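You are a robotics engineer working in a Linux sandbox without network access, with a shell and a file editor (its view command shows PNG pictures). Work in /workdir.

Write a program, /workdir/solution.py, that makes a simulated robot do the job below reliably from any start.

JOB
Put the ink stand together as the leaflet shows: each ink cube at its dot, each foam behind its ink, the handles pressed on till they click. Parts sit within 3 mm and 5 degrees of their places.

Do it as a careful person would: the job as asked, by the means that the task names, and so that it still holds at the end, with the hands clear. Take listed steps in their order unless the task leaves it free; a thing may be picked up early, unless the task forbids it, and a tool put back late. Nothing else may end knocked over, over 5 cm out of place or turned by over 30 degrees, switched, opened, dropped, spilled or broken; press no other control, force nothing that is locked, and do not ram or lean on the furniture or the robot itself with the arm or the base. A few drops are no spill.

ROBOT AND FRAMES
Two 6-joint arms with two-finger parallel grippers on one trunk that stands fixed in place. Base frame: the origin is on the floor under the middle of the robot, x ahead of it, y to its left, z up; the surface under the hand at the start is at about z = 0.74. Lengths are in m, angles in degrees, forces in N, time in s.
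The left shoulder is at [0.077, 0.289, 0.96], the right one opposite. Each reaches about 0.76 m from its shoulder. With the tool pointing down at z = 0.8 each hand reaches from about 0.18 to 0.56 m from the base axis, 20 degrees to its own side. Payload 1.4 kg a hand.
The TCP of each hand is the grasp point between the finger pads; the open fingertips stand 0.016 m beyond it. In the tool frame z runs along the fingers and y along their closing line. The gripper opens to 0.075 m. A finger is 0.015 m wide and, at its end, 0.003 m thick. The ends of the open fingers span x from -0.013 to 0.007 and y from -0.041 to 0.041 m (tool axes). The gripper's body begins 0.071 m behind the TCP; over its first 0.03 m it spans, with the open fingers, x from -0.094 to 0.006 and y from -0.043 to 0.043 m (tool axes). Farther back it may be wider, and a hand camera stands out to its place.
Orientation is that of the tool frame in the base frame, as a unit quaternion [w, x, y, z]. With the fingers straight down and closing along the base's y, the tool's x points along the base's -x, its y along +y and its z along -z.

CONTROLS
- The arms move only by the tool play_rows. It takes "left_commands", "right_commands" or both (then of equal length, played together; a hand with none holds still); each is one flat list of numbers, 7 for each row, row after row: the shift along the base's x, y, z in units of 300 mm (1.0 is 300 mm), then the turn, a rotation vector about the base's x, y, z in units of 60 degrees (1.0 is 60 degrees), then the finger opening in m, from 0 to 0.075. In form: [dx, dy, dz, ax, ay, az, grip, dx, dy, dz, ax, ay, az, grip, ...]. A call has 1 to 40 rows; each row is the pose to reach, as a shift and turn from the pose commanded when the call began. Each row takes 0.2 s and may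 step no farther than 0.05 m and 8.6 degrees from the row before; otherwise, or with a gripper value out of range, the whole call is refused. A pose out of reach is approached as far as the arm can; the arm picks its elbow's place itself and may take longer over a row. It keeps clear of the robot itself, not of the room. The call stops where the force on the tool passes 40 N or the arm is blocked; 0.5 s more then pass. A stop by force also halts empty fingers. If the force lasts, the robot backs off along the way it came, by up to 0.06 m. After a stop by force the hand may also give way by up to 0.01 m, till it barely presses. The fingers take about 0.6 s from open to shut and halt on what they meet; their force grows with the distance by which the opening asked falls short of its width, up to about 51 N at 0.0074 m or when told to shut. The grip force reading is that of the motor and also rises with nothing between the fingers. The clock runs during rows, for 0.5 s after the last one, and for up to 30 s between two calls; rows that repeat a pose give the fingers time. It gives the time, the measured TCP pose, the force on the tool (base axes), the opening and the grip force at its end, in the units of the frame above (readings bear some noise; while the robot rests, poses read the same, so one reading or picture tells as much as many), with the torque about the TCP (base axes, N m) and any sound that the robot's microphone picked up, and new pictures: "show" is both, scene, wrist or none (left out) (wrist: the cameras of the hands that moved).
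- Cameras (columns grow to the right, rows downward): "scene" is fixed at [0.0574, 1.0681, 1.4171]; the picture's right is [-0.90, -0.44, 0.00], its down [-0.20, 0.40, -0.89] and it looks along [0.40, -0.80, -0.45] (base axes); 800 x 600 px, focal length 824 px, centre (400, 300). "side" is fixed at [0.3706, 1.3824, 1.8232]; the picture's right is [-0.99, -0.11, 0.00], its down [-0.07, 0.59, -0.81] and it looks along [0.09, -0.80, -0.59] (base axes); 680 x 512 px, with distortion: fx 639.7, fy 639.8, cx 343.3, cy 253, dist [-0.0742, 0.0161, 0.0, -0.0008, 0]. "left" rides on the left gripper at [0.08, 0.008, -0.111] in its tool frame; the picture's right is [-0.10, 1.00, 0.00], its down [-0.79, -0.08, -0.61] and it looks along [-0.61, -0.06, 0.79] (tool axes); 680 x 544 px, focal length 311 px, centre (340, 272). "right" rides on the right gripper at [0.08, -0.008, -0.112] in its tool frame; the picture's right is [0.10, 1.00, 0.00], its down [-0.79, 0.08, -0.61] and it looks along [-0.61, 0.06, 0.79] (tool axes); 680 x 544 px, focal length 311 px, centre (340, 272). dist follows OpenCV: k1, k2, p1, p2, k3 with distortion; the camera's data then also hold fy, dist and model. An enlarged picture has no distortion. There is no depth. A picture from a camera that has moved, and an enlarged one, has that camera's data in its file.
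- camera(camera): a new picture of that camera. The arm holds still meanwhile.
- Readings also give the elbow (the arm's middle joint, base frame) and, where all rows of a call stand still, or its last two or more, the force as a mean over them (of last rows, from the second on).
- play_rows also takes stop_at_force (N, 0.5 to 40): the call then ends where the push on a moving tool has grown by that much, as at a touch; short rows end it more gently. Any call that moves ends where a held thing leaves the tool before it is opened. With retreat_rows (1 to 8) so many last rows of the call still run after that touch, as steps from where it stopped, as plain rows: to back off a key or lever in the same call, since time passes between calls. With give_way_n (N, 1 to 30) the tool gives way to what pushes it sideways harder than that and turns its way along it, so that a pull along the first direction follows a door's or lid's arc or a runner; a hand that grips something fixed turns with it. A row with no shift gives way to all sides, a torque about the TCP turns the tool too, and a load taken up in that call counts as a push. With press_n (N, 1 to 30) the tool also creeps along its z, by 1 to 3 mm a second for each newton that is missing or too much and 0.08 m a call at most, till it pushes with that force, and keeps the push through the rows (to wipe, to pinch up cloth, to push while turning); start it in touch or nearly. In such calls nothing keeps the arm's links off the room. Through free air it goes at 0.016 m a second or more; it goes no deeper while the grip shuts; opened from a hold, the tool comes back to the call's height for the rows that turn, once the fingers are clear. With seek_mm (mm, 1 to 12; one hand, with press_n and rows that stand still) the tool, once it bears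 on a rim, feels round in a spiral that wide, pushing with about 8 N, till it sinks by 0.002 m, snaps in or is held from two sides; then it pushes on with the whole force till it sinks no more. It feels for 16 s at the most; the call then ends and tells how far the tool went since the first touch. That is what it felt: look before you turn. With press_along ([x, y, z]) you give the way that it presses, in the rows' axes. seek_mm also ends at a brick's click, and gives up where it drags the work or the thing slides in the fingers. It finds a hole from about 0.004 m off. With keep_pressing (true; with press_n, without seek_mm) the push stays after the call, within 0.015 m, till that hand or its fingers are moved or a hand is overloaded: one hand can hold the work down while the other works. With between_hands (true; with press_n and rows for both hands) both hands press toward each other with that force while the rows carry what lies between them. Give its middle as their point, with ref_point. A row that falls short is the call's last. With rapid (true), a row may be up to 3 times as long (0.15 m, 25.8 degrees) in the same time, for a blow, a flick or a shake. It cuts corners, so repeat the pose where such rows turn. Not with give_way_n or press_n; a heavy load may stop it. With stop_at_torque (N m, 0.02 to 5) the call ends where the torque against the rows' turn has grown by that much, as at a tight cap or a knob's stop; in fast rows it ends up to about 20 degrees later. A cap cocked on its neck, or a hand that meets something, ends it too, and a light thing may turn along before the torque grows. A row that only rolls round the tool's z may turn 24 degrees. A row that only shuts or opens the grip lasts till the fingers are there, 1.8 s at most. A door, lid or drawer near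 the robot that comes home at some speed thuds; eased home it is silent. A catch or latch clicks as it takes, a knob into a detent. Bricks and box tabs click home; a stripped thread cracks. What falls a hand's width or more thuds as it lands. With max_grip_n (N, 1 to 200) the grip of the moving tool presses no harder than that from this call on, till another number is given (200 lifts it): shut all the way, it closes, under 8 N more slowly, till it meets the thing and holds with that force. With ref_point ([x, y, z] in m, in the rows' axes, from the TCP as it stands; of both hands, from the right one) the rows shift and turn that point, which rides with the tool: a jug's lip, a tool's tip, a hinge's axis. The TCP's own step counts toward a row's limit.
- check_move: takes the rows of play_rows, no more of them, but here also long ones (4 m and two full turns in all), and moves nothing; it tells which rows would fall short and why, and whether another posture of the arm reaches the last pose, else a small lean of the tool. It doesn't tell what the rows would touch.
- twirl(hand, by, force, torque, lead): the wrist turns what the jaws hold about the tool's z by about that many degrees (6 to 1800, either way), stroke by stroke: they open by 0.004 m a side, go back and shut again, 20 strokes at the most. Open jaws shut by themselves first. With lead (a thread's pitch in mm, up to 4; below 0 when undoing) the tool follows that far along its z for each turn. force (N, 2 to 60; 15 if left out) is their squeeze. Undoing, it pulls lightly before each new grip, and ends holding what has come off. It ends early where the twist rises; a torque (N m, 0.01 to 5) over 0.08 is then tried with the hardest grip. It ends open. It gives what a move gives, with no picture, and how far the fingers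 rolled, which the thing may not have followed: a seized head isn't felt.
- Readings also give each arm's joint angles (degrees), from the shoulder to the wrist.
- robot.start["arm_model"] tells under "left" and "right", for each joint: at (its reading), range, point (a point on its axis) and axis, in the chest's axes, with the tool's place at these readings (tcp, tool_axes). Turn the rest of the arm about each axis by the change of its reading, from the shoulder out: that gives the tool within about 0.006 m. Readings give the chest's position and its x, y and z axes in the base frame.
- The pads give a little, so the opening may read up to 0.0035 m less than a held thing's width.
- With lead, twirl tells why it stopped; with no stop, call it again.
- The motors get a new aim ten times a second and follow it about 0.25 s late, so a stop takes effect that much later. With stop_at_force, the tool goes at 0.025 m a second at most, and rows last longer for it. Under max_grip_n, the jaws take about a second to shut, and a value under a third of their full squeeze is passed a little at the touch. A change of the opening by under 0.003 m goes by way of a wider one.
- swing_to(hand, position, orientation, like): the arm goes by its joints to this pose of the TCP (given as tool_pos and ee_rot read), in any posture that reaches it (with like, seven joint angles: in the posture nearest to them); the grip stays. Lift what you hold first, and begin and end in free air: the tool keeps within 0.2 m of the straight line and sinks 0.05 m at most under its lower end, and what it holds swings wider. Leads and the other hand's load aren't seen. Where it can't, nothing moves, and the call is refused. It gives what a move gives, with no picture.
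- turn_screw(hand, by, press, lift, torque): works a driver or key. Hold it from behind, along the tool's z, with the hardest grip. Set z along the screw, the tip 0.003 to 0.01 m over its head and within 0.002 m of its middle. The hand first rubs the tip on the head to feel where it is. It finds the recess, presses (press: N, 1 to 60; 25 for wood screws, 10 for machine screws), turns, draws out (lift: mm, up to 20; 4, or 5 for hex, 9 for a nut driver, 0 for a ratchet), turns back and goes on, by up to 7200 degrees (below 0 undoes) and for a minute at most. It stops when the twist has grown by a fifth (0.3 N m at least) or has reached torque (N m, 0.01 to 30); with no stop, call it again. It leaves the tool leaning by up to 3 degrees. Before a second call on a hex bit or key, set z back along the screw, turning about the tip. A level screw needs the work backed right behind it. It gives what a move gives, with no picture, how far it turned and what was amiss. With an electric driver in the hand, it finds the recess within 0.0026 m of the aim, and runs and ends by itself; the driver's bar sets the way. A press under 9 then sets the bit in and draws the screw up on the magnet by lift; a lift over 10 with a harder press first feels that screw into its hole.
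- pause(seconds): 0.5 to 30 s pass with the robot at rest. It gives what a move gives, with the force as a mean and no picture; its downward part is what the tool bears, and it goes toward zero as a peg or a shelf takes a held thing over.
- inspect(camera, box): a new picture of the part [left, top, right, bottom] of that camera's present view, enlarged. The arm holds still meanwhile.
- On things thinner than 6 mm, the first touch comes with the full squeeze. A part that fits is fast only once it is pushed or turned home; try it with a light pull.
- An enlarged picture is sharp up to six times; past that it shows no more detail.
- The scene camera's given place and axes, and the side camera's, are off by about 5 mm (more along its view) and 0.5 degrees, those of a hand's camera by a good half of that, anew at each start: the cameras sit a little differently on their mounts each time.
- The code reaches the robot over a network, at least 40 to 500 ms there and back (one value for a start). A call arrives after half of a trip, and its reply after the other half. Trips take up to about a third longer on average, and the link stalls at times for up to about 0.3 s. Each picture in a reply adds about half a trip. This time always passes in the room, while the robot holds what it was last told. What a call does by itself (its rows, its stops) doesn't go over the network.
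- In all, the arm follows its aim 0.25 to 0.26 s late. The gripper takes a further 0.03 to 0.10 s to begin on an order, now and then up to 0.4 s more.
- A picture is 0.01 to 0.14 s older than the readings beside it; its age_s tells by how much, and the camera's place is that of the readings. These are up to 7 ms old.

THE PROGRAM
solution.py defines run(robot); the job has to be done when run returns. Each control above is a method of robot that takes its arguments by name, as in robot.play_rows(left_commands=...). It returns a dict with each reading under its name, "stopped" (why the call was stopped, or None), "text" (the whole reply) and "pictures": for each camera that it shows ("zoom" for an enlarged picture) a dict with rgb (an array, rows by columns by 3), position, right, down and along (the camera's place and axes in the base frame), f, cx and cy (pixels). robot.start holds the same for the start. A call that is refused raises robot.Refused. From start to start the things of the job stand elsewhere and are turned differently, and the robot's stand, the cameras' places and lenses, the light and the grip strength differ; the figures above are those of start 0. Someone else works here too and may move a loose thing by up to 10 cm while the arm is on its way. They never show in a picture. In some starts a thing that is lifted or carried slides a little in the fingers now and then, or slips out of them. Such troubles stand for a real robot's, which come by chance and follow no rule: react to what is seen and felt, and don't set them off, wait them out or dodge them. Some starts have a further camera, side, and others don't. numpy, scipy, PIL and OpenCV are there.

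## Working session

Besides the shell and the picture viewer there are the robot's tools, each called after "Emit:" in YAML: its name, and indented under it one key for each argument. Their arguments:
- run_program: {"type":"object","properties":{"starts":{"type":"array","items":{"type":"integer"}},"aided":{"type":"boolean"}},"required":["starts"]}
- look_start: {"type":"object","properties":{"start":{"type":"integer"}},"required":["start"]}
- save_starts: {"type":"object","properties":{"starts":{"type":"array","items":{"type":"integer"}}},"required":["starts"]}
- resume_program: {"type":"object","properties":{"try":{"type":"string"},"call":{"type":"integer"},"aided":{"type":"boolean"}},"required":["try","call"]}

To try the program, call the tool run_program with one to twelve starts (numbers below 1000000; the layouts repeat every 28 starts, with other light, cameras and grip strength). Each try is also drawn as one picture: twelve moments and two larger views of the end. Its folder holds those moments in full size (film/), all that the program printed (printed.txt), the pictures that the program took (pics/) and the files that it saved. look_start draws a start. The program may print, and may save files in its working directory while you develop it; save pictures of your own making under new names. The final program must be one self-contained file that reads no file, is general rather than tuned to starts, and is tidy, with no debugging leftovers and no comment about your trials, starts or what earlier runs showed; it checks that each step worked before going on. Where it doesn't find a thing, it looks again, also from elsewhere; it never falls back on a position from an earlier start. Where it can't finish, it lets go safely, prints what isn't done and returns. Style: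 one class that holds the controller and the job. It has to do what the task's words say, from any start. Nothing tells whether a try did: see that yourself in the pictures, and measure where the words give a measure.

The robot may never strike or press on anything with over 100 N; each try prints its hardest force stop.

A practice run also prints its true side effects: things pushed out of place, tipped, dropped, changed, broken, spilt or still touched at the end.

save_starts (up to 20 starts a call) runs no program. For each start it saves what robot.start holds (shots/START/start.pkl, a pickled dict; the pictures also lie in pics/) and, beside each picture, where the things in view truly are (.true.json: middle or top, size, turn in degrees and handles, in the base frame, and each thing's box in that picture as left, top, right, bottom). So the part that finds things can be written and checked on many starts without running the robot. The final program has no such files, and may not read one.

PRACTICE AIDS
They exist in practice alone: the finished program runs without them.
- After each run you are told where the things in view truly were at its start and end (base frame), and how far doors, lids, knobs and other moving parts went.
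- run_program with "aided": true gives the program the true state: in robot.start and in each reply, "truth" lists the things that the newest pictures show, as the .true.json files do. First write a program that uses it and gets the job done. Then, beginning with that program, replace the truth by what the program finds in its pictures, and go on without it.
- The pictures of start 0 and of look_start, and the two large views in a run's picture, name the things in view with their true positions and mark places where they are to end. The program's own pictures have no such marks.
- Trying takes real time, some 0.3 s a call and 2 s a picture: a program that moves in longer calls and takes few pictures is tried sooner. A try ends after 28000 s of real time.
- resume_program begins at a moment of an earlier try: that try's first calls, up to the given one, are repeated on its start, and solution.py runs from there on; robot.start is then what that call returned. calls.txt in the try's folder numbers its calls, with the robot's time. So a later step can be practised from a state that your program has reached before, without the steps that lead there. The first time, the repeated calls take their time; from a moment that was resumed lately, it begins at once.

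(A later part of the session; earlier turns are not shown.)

Emit:
run_program:
  starts: [58,200,201,202,203,204,205,206,209,214,217,218]

```text
start 58: the program ran to its end; ended at 654 s after 418 calls; force stops 0; side effects: none; picture: runs/037_start58/film.png
truly, at the start (base frame, m): beech upright middle [0.49, 0.245, 0.785], turned -90.0 degrees; beech upright middle [0.49, 0.325, 0.785], turned -90.0 degrees; well bar middle [0.605, 0.277, 0.765], turned -90.0 degrees; mint green ink cube middle [0.47, -0.198, 0.76], turned -90.0 degrees; mint green blending foam middle [0.535, -0.266, 0.756], turned -90.0 degrees; teal ink cube middle [0.47, -0.266, 0.76], turned -90.0 degrees; teal blending foam middle [0.535, -0.13, 0.756], turned -90.0 degrees; blue ink cube middle [0.47, -0.13, 0.76], turned -90.0 degrees; blue blending foam middle [0.535, -0.198, 0.756], turned -90.0 degrees; beech handle middle [0.611, -0.145, 0.78], turned 79.0 degrees; beech handle middle [0.6, -0.198, 0.78], turned -90.0 degrees; beech handle middle [0.592, -0.251, 0.78], turned -1.0 degrees; ink stand base middle [0.492, 0.045, 0.76], turned -90.0 degrees; ink project board middle [0.565, 0.045, 0.751], turned -90.0 degrees
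truly, at the end (base frame, m): beech upright middle [0.527, -0.057, 0.793], turned -90.0 degrees; beech upright middle [0.527, 0.147, 0.793], turned -90.0 degrees; well bar middle [0.527, 0.045, 0.822], turned -90.0 degrees; mint green ink cube middle [0.459, 0.105, 0.772], turned -90.0 degrees; mint green blending foam middle [0.527, 0.106, 0.83], turned -55.0 degrees; teal ink cube middle [0.46, 0.045, 0.772], turned -90.0 degrees; teal blending foam middle [0.527, 0.046, 0.83], turned -103.0 degrees; blue ink cube middle [0.46, -0.015, 0.772], turned -90.0 degrees; blue blending foam middle [0.527, -0.014, 0.83], turned -89.0 degrees; beech handle middle [0.527, 0.106, 0.87], turned 124.0 degrees; beech handle middle [0.527, 0.046, 0.87], turned -60.0 degrees; beech handle middle [0.527, -0.014, 0.87], turned -1.0 degrees; teal tea towel middle [0.507, 0.557, 0.749], its own corners [[0.405, 0.679, 0.741], [0.416, 0.435, 0.741], [0.596, 0.432, 0.742], [0.607, 0.677, 0.741]], 53% lying open; ink stand base middle [0.492, 0.045, 0.76], turned -90.0 degrees
The ink stand is together.

start 200: the program ran to its end; ended at 515 s after 439 calls; force stops 0; side effects: none; picture: runs/037_start200/film.png
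truly, at the start (base frame, m): beech upright middle [0.49, 0.245, 0.785], turned -90.0 degrees; beech upright middle [0.49, 0.325, 0.785], turned -90.0 degrees; well bar middle [0.605, 0.277, 0.765], turned -90.0 degrees; mint green ink cube middle [0.482, -0.193, 0.76], turned -118.0 degrees; mint green blending foam middle [0.535, -0.266, 0.756], turned -90.0 degrees; teal ink cube middle [0.47, -0.266, 0.76], turned -90.0 degrees; teal blending foam middle [0.553, -0.148, 0.756], turned 5.0 degrees; blue ink cube middle [0.47, -0.13, 0.76], turned -90.0 degrees; blue blending foam middle [0.535, -0.198, 0.756], turned -90.0 degrees; beech handle middle [0.6, -0.13, 0.78], turned -90.0 degrees; beech handle middle [0.593, -0.209, 0.78], turned -36.0 degrees; beech handle middle [0.6, -0.266, 0.78], turned -90.0 degrees; ink stand base middle [0.492, 0.045, 0.76], turned -90.0 degrees; ink project board middle [0.565, 0.045, 0.751], turned -90.0 degrees
truly, at the end (base frame, m): beech upright middle [0.527, -0.057, 0.793], turned -90.0 degrees; beech upright middle [0.528, 0.147, 0.793], turned -90.0 degrees; well bar middle [0.527, 0.045, 0.822], turned -90.0 degrees; mint green ink cube middle [0.459, 0.105, 0.772], turned -90.0 degrees; mint green blending foam middle [0.528, 0.107, 0.83], turned -58.0 degrees; teal ink cube middle [0.459, 0.045, 0.772], turned -90.0 degrees; teal blending foam middle [0.526, 0.046, 0.83], turned 15.0 degrees; blue ink cube middle [0.46, -0.015, 0.772], turned -90.0 degrees; blue blending foam middle [0.527, -0.014, 0.83], turned -98.0 degrees; beech handle middle [0.528, 0.107, 0.87], turned -45.0 degrees; beech handle middle [0.527, 0.046, 0.87], turned -21.0 degrees; beech handle middle [0.527, -0.014, 0.87], turned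 -90.0 degrees; teal tea towel middle [0.507, 0.557, 0.749], its own corners [[0.405, 0.679, 0.741], [0.416, 0.435, 0.741], [0.596, 0.432, 0.742], [0.607, 0.677, 0.741]], 53% lying open; ink stand base middle [0.492, 0.045, 0.76], turned -90.0 degrees
The ink stand is together.

start 201: the program ran to its end; ended at 777 s after 473 calls; force stops 0; side effects: none; picture: runs/037_start201/film.png
truly, at the start (base frame, m): beech upright middle [0.49, 0.295, 0.785], turned -90.0 degrees; beech upright middle [0.49, 0.375, 0.785], turned -90.0 degrees; well bar middle [0.605, 0.327, 0.765], turned -90.0 degrees; mint green ink cube middle [0.483, -0.161, 0.76], turned -72.0 degrees; mint green blending foam middle [0.535, -0.216, 0.756], turned -90.0 degrees; teal ink cube middle [0.47, -0.216, 0.76], turned -90.0 degrees; teal blending foam middle [0.535, -0.08, 0.756], turned -90.0 degrees; blue ink cube middle [0.47, -0.08, 0.76], turned -90.0 degrees; blue blending foam middle [0.535, -0.148, 0.756], turned -90.0 degrees; beech handle middle [0.6, -0.08, 0.78], turned -90.0 degrees; beech handle middle [0.6, -0.148, 0.78], turned -90.0 degrees; beech handle middle [0.6, -0.216, 0.78], turned -90.0 degrees; ink stand base middle [0.492, 0.095, 0.76], turned -90.0 degrees; ink project board middle [0.565, 0.095, 0.751], turned -90.0 degrees
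truly, at the end (base frame, m): beech upright middle [0.527, -0.007, 0.793], turned -90.0 degrees; beech upright middle [0.527, 0.197, 0.793], turned -90.0 degrees; well bar middle [0.526, 0.096, 0.822], turned -90.0 degrees; mint green ink cube middle [0.46, 0.155, 0.772], turned -90.0 degrees; mint green blending foam middle [0.527, 0.157, 0.83], turned -90.0 degrees; teal ink cube middle [0.459, 0.095, 0.772], turned -90.0 degrees; teal blending foam middle [0.526, 0.097, 0.83], turned -106.0 degrees; blue ink cube middle [0.459, 0.035, 0.772], turned -90.0 degrees; blue blending foam middle [0.526, 0.037, 0.83], turned -45.0 degrees; beech handle middle [0.527, 0.157, 0.87], turned -91.0 degrees; beech handle middle [0.526, 0.097, 0.87], turned -60.0 degrees; beech handle middle [0.526, 0.037, 0.87], turned -76.0 degrees; ink stand base middle [0.492, 0.095, 0.76], turned -90.0 degrees; teal tea towel middle [0.507, 0.607, 0.749], its own corners [[0.405, 0.729, 0.741], [0.416, 0.485, 0.741], [0.596, 0.482, 0.742], [0.607, 0.727, 0.741]], 53% lying open; ink project board middle [0.565, 0.095, 0.751], turned -90.0 degrees
The ink stand is together.

start 202: the program ran to its end; ended at 520 s after 442 calls; force stops 0; side effects: none; picture: runs/037_start202/film.png
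truly, at the start (base frame, m): beech upright middle [0.49, 0.245, 0.785], turned -90.0 degrees; beech upright middle [0.49, 0.325, 0.785], turned -90.0 degrees; well bar middle [0.605, 0.277, 0.765], turned -90.0 degrees; mint green ink cube middle [0.47, -0.198, 0.76], turned -90.0 degrees; mint green blending foam middle [0.55, -0.273, 0.756], turned -163.0 degrees; teal ink cube middle [0.47, -0.266, 0.76], turned -90.0 degrees; teal blending foam middle [0.535, -0.13, 0.756], turned -90.0 degrees; blue ink cube middle [0.47, -0.13, 0.76], turned -90.0 degrees; blue blending foam middle [0.535, -0.198, 0.756], turned -90.0 degrees; beech handle middle [0.6, -0.13, 0.78], turned -90.0 degrees; beech handle middle [0.6, -0.181, 0.78], turned -27.0 degrees; beech handle middle [0.6, -0.266, 0.78], turned -90.0 degrees; ink stand base middle [0.492, 0.045, 0.76], turned -90.0 degrees; ink project board middle [0.565, 0.045, 0.751], turned -90.0 degrees
truly, at the end (base frame, m): beech upright middle [0.527, -0.057, 0.793], turned -90.0 degrees; beech upright middle [0.528, 0.147, 0.793], turned -90.0 degrees; well bar middle [0.527, 0.045, 0.822], turned -90.0 degrees; mint green ink cube middle [0.459, 0.106, 0.772], turned -90.0 degrees; mint green blending foam middle [0.527, 0.106, 0.83], turned -136.0 degrees; teal ink cube middle [0.46, 0.045, 0.772], turned -89.0 degrees; teal blending foam middle [0.526, 0.046, 0.83], turned -105.0 degrees; blue ink cube middle [0.46, -0.015, 0.772], turned -90.0 degrees; blue blending foam middle [0.526, -0.015, 0.83], turned -90.0 degrees; beech handle middle [0.527, 0.106, 0.87], turned -45.0 degrees; beech handle middle [0.526, 0.046, 0.87], turned 4.0 degrees; beech handle middle [0.526, -0.015, 0.87], turned -90.0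 degrees; teal tea towel middle [0.507, 0.557, 0.749], its own corners [[0.405, 0.679, 0.741], [0.416, 0.435, 0.741], [0.596, 0.432, 0.742], [0.607, 0.677, 0.741]], 53% lying open; ink stand base middle [0.492, 0.045, 0.76], turned -90.0 degrees
Trying again: the foam isn't where it was.
The ink stand is together.

start 203: the program ran to its end; ended at 563 s after 473 calls; force stops 0; side effects: none; picture: runs/037_start203/film.png
truly, at the start (base frame, m): beech upright middle [0.49, 0.245, 0.785], turned -90.0 degrees; beech upright middle [0.49, 0.325, 0.785], turned -90.0 degrees; well bar middle [0.605, 0.277, 0.765], turned -90.0 degrees; mint green ink cube middle [0.483, -0.19, 0.76], turned -62.0 degrees; mint green blending foam middle [0.535, -0.266, 0.756], turned -90.0 degrees; teal ink cube middle [0.47, -0.266, 0.76], turned -90.0 degrees; teal blending foam middle [0.535, -0.13, 0.756], turned -90.0 degrees; blue ink cube middle [0.47, -0.13, 0.76], turned -90.0 degrees; blue blending foam middle [0.535, -0.198, 0.756], turned -90.0 degrees; beech handle middle [0.6, -0.13, 0.78], turned -90.0 degrees; beech handle middle [0.6, -0.198, 0.78], turned -90.0 degrees; beech handle middle [0.6, -0.266, 0.78], turned -90.0 degrees; ink stand base middle [0.492, 0.045, 0.76], turned -90.0 degrees; ink project board middle [0.565, 0.045, 0.751], turned -90.0 degrees
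truly, at the end (base frame, m): beech upright middle [0.527, -0.057, 0.793], turned -90.0 degrees; beech upright middle [0.527, 0.147, 0.793], turned -90.0 degrees; well bar middle [0.528, 0.046, 0.822], turned -90.0 degrees; mint green ink cube middle [0.459, 0.105, 0.772], turned -90.0 degrees; mint green blending foam middle [0.528, 0.106, 0.83], turned -91.0 degrees; teal ink cube middle [0.46, 0.046, 0.772], turned -90.0 degrees; teal blending foam middle [0.529, 0.046, 0.83], turned -121.0 degrees; blue ink cube middle [0.461, -0.015, 0.772], turned -90.0 degrees; blue blending foam middle [0.527, -0.013, 0.83], turned -93.0 degrees; beech handle middle [0.528, 0.106, 0.87], turned -90.0 degrees; beech handle middle [0.529, 0.046, 0.87], turned -75.0 degrees; beech handle middle [0.527, -0.013, 0.87], turned -75.0 degrees; teal tea towel middle [0.507, 0.557, 0.749], its own corners [[0.405, 0.679, 0.741], [0.416, 0.435, 0.741], [0.596, 0.432, 0.742], [0.607, 0.677, 0.741]], 53% lying open; ink stand base middle [0.492, 0.045, 0.76], turned -90.0 degrees
The ink stand is together.

start 204: the program ran to its end; ended at 550 s after 422 calls; force stops 0; side effects: none; picture: runs/037_start204/film.png
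truly, at the start (base frame, m): beech upright middle [0.49, 0.195, 0.785], turned -90.0 degrees; beech upright middle [0.49, 0.275, 0.785], turned -90.0 degrees; well bar middle [0.605, 0.227, 0.765], turned -90.0 degrees; mint green ink cube middle [0.47, -0.248, 0.76], turned -90.0 degrees; mint green blending foam middle [0.535, -0.316, 0.756], turned -90.0 degrees; teal ink cube middle [0.451, -0.317, 0.76], turned -163.0 degrees; teal blending foam middle [0.535, -0.18, 0.756], turned -90.0 degrees; blue ink cube middle [0.465, -0.164, 0.76], turned -2.0 degrees; blue blending foam middle [0.535, -0.248, 0.756], turned -90.0 degrees; beech handle middle [0.591, -0.181, 0.78], turned 52.0 degrees; beech handle middle [0.6, -0.248, 0.78], turned -90.0 degrees; beech handle middle [0.6, -0.316, 0.78], turned -90.0 degrees; ink stand base middle [0.492, -0.005, 0.76], turned -90.0 degrees; ink project board middle [0.565, -0.005, 0.751], turned -90.0 degrees
truly, at the end (base frame, m): beech upright middle [0.528, -0.107, 0.793], turned -90.0 degrees; beech upright middle [0.528, 0.097, 0.793], turned -90.0 degrees; well bar middle [0.528, -0.005, 0.822], turned -90.0 degrees; mint green ink cube middle [0.461, 0.055, 0.772], turned -90.0 degrees; mint green blending foam middle [0.528, 0.054, 0.83], turned -44.0 degrees; teal ink cube middle [0.461, -0.005, 0.772], turned -180.0 degrees; teal blending foam middle [0.529, -0.004, 0.83], turned -150.0 degrees; blue ink cube middle [0.46, -0.064, 0.772], turned -90.0 degrees; blue blending foam middle [0.528, -0.064, 0.83], turned -90.0 degrees; beech handle middle [0.528, 0.054, 0.87], turned 82.0 degrees; beech handle middle [0.529, -0.004, 0.87], turned -90.0 degrees; beech handle middle [0.528, -0.064, 0.87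], turned -75.0 degrees; teal tea towel middle [0.507, 0.507, 0.749], its own corners [[0.405, 0.629, 0.741], [0.416, 0.385, 0.741], [0.596, 0.382, 0.742], [0.607, 0.627, 0.741]], 53% lying open; ink stand base middle [0.492, -0.005, 0.76], turned -90.0 degrees
The ink stand is together.

start 205: the program ran to its end; ended at 606 s after 419 calls; force stops 0; side effects: none; picture: runs/037_start205/film.png
truly, at the start (base frame, m): beech upright middle [0.49, 0.245, 0.785], turned -90.0 degrees; beech upright middle [0.49, 0.325, 0.785], turned -90.0 degrees; well bar middle [0.605, 0.277, 0.765], turned -90.0 degrees; mint green ink cube middle [0.47, -0.198, 0.76], turned -90.0 degrees; mint green blending foam middle [0.535, -0.266, 0.756], turned -90.0 degrees; teal ink cube middle [0.454, -0.283, 0.76], turned 175.0 degrees; teal blending foam middle [0.535, -0.13, 0.756], turned -90.0 degrees; blue ink cube middle [0.47, -0.13, 0.76], turned -90.0 degrees; blue blending foam middle [0.535, -0.198, 0.756], turned -90.0 degrees; beech handle middle [0.6, -0.13, 0.78], turned -90.0 degrees; beech handle middle [0.6, -0.198, 0.78], turned -90.0 degrees; beech handle middle [0.6, -0.266, 0.78], turned -90.0 degrees; ink stand base middle [0.492, 0.045, 0.76], turned -90.0 degrees; ink project board middle [0.565, 0.045, 0.751], turned -90.0 degrees
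truly, at the end (base frame, m): beech upright middle [0.527, -0.057, 0.793], turned -90.0 degrees; beech upright middle [0.528, 0.147, 0.793], turned -90.0 degrees; well bar middle [0.526, 0.045, 0.822], turned -90.0 degrees; mint green ink cube middle [0.459, 0.105, 0.772], turned -90.0 degrees; mint green blending foam middle [0.527, 0.107, 0.83], turned -75.0 degrees; teal ink cube middle [0.46, 0.046, 0.772], turned -180.0 degrees; teal blending foam middle [0.525, 0.046, 0.83], turned -122.0 degrees; blue ink cube middle [0.46, -0.014, 0.772], turned -90.0 degrees; blue blending foam middle [0.525, -0.014, 0.83], turned -91.0 degrees; beech handle middle [0.527, 0.107, 0.87], turned -45.0 degrees; beech handle middle [0.525, 0.046, 0.87], turned -75.0 degrees; beech handle middle [0.525, -0.014, 0.87], turned -60.0 degrees; teal tea towel middle [0.507, 0.557, 0.749], its own corners [[0.405, 0.679, 0.741], [0.416, 0.435, 0.741], [0.596, 0.432, 0.742], [0.607, 0.677, 0.741]], 53% lying open; ink stand base middle [0.492, 0.045, 0.76], turned -90.0 degrees
The ink stand is together.

start 206: the program ran to its end; ended at 697 s after 472 calls; force stops 0; side effects: none; picture: runs/037_start206/film.png
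truly, at the start (base frame, m): beech upright middle [0.49, 0.295, 0.785], turned -90.0 degrees; beech upright middle [0.49, 0.375, 0.785], turned -90.0 degrees; well bar middle [0.605, 0.327, 0.765], turned -90.0 degrees; mint green ink cube middle [0.47, -0.148, 0.76], turned -90.0 degrees; mint green blending foam middle [0.523, -0.231, 0.756], turned -47.0 degrees; teal ink cube middle [0.47, -0.216, 0.76], turned -90.0 degrees; teal blending foam middle [0.535, -0.08, 0.756], turned -90.0 degrees; blue ink cube middle [0.47, -0.08, 0.76], turned -90.0 degrees; blue blending foam middle [0.537, -0.13, 0.756], turned -173.0 degrees; beech handle middle [0.6, -0.08, 0.78], turned -90.0 degrees; beech handle middle [0.6, -0.148, 0.78], turned -90.0 degrees; beech handle middle [0.6, -0.216, 0.78], turned -90.0 degrees; ink stand base middle [0.492, 0.095, 0.76], turned -90.0 degrees; ink project board middle [0.565, 0.095, 0.751], turned -90.0 degrees
truly, at the end (base frame, m): beech upright middle [0.528, -0.007, 0.793], turned -90.0 degrees; beech upright middle [0.527, 0.197, 0.793], turned -90.0 degrees; well bar middle [0.527, 0.095, 0.822], turned -90.0 degrees; mint green ink cube middle [0.46, 0.155, 0.772], turned -90.0 degrees; mint green blending foam middle [0.528, 0.155, 0.83], turned -52.0 degrees; teal ink cube middle [0.461, 0.095, 0.772], turned -89.0 degrees; teal blending foam middle [0.528, 0.096, 0.83], turned -105.0 degrees; blue ink cube middle [0.46, 0.036, 0.772], turned -90.0 degrees; blue blending foam middle [0.526, 0.035, 0.83], turned -173.0 degrees; beech handle middle [0.528, 0.155, 0.87], turned -120.0 degrees; beech handle middle [0.528, 0.096, 0.87], turned -60.0 degrees; beech handle middle [0.526, 0.035, 0.87], turned -60.0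 degrees; ink stand base middle [0.492, 0.095, 0.76], turned -90.0 degrees; teal tea towel middle [0.507, 0.607, 0.749], its own corners [[0.405, 0.729, 0.741], [0.416, 0.485, 0.741], [0.596, 0.482, 0.742], [0.607, 0.727, 0.741]], 53% lying open; ink project board middle [0.565, 0.095, 0.751], turned -90.0 degrees
The ink stand is together.

start 209: the program ran to its end; ended at 628 s after 451 calls; force stops 0; side effects: none; picture: runs/037_start209/film.png
truly, at the start (base frame, m): beech upright middle [0.49, 0.145, 0.785], turned -90.0 degrees; beech upright middle [0.49, 0.225, 0.785], turned -90.0 degrees; well bar middle [0.605, 0.177, 0.765], turned -90.0 degrees; mint green ink cube middle [0.475, -0.311, 0.76], turned 89.0 degrees; mint green blending foam middle [0.535, -0.366, 0.756], turned -90.0 degrees; teal ink cube middle [0.47, -0.366, 0.76], turned -90.0 degrees; teal blending foam middle [0.546, -0.211, 0.756], turned -116.0 degrees; blue ink cube middle [0.47, -0.23, 0.76], turned -90.0 degrees; blue blending foam middle [0.535, -0.298, 0.756], turned -90.0 degrees; beech handle middle [0.6, -0.23, 0.78], turned -90.0 degrees; beech handle middle [0.6, -0.298, 0.78], turned -90.0 degrees; beech handle middle [0.6, -0.366, 0.78], turned -90.0 degrees; ink stand base middle [0.492, -0.055, 0.76], turned -90.0 degrees; ink project board middle [0.565, -0.055, 0.751], turned -90.0 degrees
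truly, at the end (base frame, m): beech upright middle [0.528, -0.157, 0.793], turned -90.0 degrees; beech upright middle [0.528, 0.047, 0.793], turned -91.0 degrees; well bar middle [0.528, -0.055, 0.822], turned -90.0 degrees; mint green ink cube middle [0.46, 0.005, 0.772], turned 90.0 degrees; mint green blending foam middle [0.529, 0.006, 0.83], turned -75.0 degrees; teal ink cube middle [0.46, -0.056, 0.772], turned -90.0 degrees; teal blending foam middle [0.529, -0.054, 0.83], turned -177.0 degrees; blue ink cube middle [0.46, -0.115, 0.772], turned -90.0 degrees; blue blending foam middle [0.528, -0.114, 0.83], turned -89.0 degrees; beech handle middle [0.529, 0.006, 0.87], turned -75.0 degrees; beech handle middle [0.529, -0.054, 0.87], turned -60.0 degrees; beech handle middle [0.528, -0.114, 0.87], turned -90.0 degrees; teal tea towel middle [0.506, 0.457, 0.749], its own corners [[0.404, 0.579, 0.741], [0.416, 0.335, 0.741], [0.596, 0.333, 0.742], [0.606, 0.578, 0.741]], 53% lying open; ink stand base middle [0.492, -0.055, 0.76], turned -90.0 degrees
The ink stand is together.

start 214: the program ran to its end; ended at 639 s after 449 calls; force stops 0; side effects: none; picture: runs/037_start214/film.png
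truly, at the start (base frame, m): beech upright middle [0.49, 0.195, 0.785], turned -90.0 degrees; beech upright middle [0.49, 0.275, 0.785], turned -90.0 degrees; well bar middle [0.605, 0.227, 0.765], turned -90.0 degrees; mint green ink cube middle [0.47, -0.248, 0.76], turned -90.0 degrees; mint green blending foam middle [0.535, -0.316, 0.756], turned -90.0 degrees; teal ink cube middle [0.47, -0.316, 0.76], turned -90.0 degrees; teal blending foam middle [0.535, -0.18, 0.756], turned -90.0 degrees; blue ink cube middle [0.47, -0.18, 0.76], turned -90.0 degrees; blue blending foam middle [0.535, -0.248, 0.756], turned -90.0 degrees; beech handle middle [0.595, -0.163, 0.78], turned -62.0 degrees; beech handle middle [0.586, -0.258, 0.78], turned -141.0 degrees; beech handle middle [0.6, -0.316, 0.78], turned -90.0 degrees; ink stand base middle [0.492, -0.005, 0.76], turned -90.0 degrees; ink project board middle [0.565, -0.005, 0.751], turned -90.0 degrees
truly, at the end (base frame, m): beech upright middle [0.528, -0.107, 0.793], turned -90.0 degrees; beech upright middle [0.528, 0.097, 0.793], turned -90.0 degrees; well bar middle [0.528, -0.005, 0.822], turned -90.0 degrees; mint green ink cube middle [0.461, 0.055, 0.772], turned -90.0 degrees; mint green blending foam middle [0.529, 0.056, 0.83], turned -73.0 degrees; teal ink cube middle [0.46, -0.005, 0.772], turned -90.0 degrees; teal blending foam middle [0.529, -0.004, 0.83], turned -58.0 degrees; blue ink cube middle [0.46, -0.064, 0.772], turned -90.0 degrees; blue blending foam middle [0.529, -0.064, 0.83], turned -92.0 degrees; beech handle middle [0.529, 0.056, 0.87], turned -62.0 degrees; beech handle middle [0.529, -0.004, 0.87], turned -110.0 degrees; beech handle middle [0.529, -0.064, 0.87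], turned -90.0 degrees; teal tea towel middle [0.507, 0.507, 0.749], its own corners [[0.405, 0.629, 0.741], [0.416, 0.385, 0.741], [0.596, 0.382, 0.742], [0.607, 0.627, 0.741]], 53% lying open; ink stand base middle [0.492, -0.005, 0.76], turned -90.0 degrees
The ink stand is together.

start 217: the program ran to its end; ended at 535 s after 448 calls; force stops 0; side effects: none; picture: runs/037_start217/film.png
truly, at the start (base frame, m): beech upright middle [0.49, 0.195, 0.785], turned -90.0 degrees; beech upright middle [0.49, 0.275, 0.785], turned -90.0 degrees; well bar middle [0.605, 0.227, 0.765], turned -90.0 degrees; mint green ink cube middle [0.47, -0.248, 0.76], turned -90.0 degrees; mint green blending foam middle [0.535, -0.316, 0.756], turned -90.0 degrees; teal ink cube middle [0.46, -0.326, 0.76], turned -129.0 degrees; teal blending foam middle [0.535, -0.18, 0.756], turned -90.0 degrees; blue ink cube middle [0.465, -0.165, 0.76], turned -132.0 degrees; blue blending foam middle [0.535, -0.248, 0.756], turned -90.0 degrees; beech handle middle [0.6, -0.18, 0.78], turned -90.0 degrees; beech handle middle [0.6, -0.248, 0.78], turned -90.0 degrees; beech handle middle [0.6, -0.316, 0.78], turned -90.0 degrees; ink stand base middle [0.492, -0.005, 0.76], turned -90.0 degrees; ink project board middle [0.565, -0.005, 0.751], turned -90.0 degrees
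truly, at the end (base frame, m): beech upright middle [0.527, -0.107, 0.793], turned -90.0 degrees; beech upright middle [0.527, 0.097, 0.793], turned -90.0 degrees; well bar middle [0.527, -0.004, 0.822], turned -90.0 degrees; mint green ink cube middle [0.46, 0.056, 0.772], turned -90.0 degrees; mint green blending foam middle [0.527, 0.057, 0.83], turned -46.0 degrees; teal ink cube middle [0.46, -0.004, 0.772], turned -90.0 degrees; teal blending foam middle [0.527, -0.003, 0.83], turned -91.0 degrees; blue ink cube middle [0.46, -0.065, 0.772], turned -180.0 degrees; blue blending foam middle [0.525, -0.064, 0.83], turned -90.0 degrees; beech handle middle [0.527, 0.057, 0.87], turned -60.0 degrees; beech handle middle [0.527, -0.003, 0.87], turned -90.0 degrees; beech handle middle [0.525, -0.064, 0.87], turned -75.0 degrees; teal tea towel middle [0.506, 0.507, 0.749], its own corners [[0.404, 0.629, 0.741], [0.416, 0.385, 0.741], [0.596, 0.383, 0.742], [0.606, 0.628, 0.741]], 53% lying open; ink stand base middle [0.492, -0.005, 0.76], turned -90.0 degrees
The ink stand is together.

start 218: the program ran to its end; ended at 647 s after 406 calls; force stops 0; side effects: none; picture: runs/037_start218/film.png
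truly, at the start (base frame, m): beech upright middle [0.49, 0.245, 0.785], turned -90.0 degrees; beech upright middle [0.49, 0.325, 0.785], turned -90.0 degrees; well bar middle [0.605, 0.277, 0.765], turned -90.0 degrees; mint green ink cube middle [0.482, -0.214, 0.76], turned 151.0 degrees; mint green blending foam middle [0.535, -0.266, 0.756], turned -90.0 degrees; teal ink cube middle [0.47, -0.266, 0.76], turned -90.0 degrees; teal blending foam middle [0.535, -0.13, 0.756], turned -90.0 degrees; blue ink cube middle [0.47, -0.13, 0.76], turned -90.0 degrees; blue blending foam middle [0.535, -0.198, 0.756], turned -90.0 degrees; beech handle middle [0.608, -0.14, 0.78], turned -106.0 degrees; beech handle middle [0.6, -0.198, 0.78], turned -90.0 degrees; beech handle middle [0.6, -0.266, 0.78], turned -90.0 degrees; ink stand base middle [0.492, 0.045, 0.76], turned -90.0 degrees; ink project board middle [0.565, 0.045, 0.751], turned -90.0 degrees
truly, at the end (base frame, m): beech upright middle [0.527, -0.057, 0.793], turned -89.0 degrees; beech upright middle [0.528, 0.147, 0.793], turned -90.0 degrees; well bar middle [0.527, 0.045, 0.822], turned -90.0 degrees; mint green ink cube middle [0.459, 0.104, 0.772], turned -180.0 degrees; mint green blending foam middle [0.528, 0.107, 0.83], turned -77.0 degrees; teal ink cube middle [0.46, 0.045, 0.772], turned -180.0 degrees; teal blending foam middle [0.528, 0.047, 0.83], turned -122.0 degrees; blue ink cube middle [0.461, -0.015, 0.772], turned -90.0 degrees; blue blending foam middle [0.528, -0.014, 0.83], turned -90.0 degrees; beech handle middle [0.528, 0.107, 0.87], turned -61.0 degrees; beech handle middle [0.528, 0.047, 0.87], turned -75.0 degrees; beech handle middle [0.528, -0.014, 0.87], turned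 -60.0 degrees; teal tea towel middle [0.507, 0.557, 0.749], its own corners [[0.405, 0.679, 0.741], [0.416, 0.435, 0.741], [0.596, 0.432, 0.742], [0.607, 0.677, 0.741]], 53% lying open; ink stand base middle [0.492, 0.045, 0.76], turned -90.0 degrees
The ink stand is together.
```

```bash
cd /workdir/runs; for r in 036_start*; do echo "== $r $(grep -m1 ADVANCE $r/log.txt)"; grep -E "^ \* (ZOOM|TROUBLE)" $r/log.txt | cut -c1-90; done
```

```text
== 036_start* grep: 036_start*/log.txt: No such file or directory
grep: 036_start*/log.txt: No such file or directory
```

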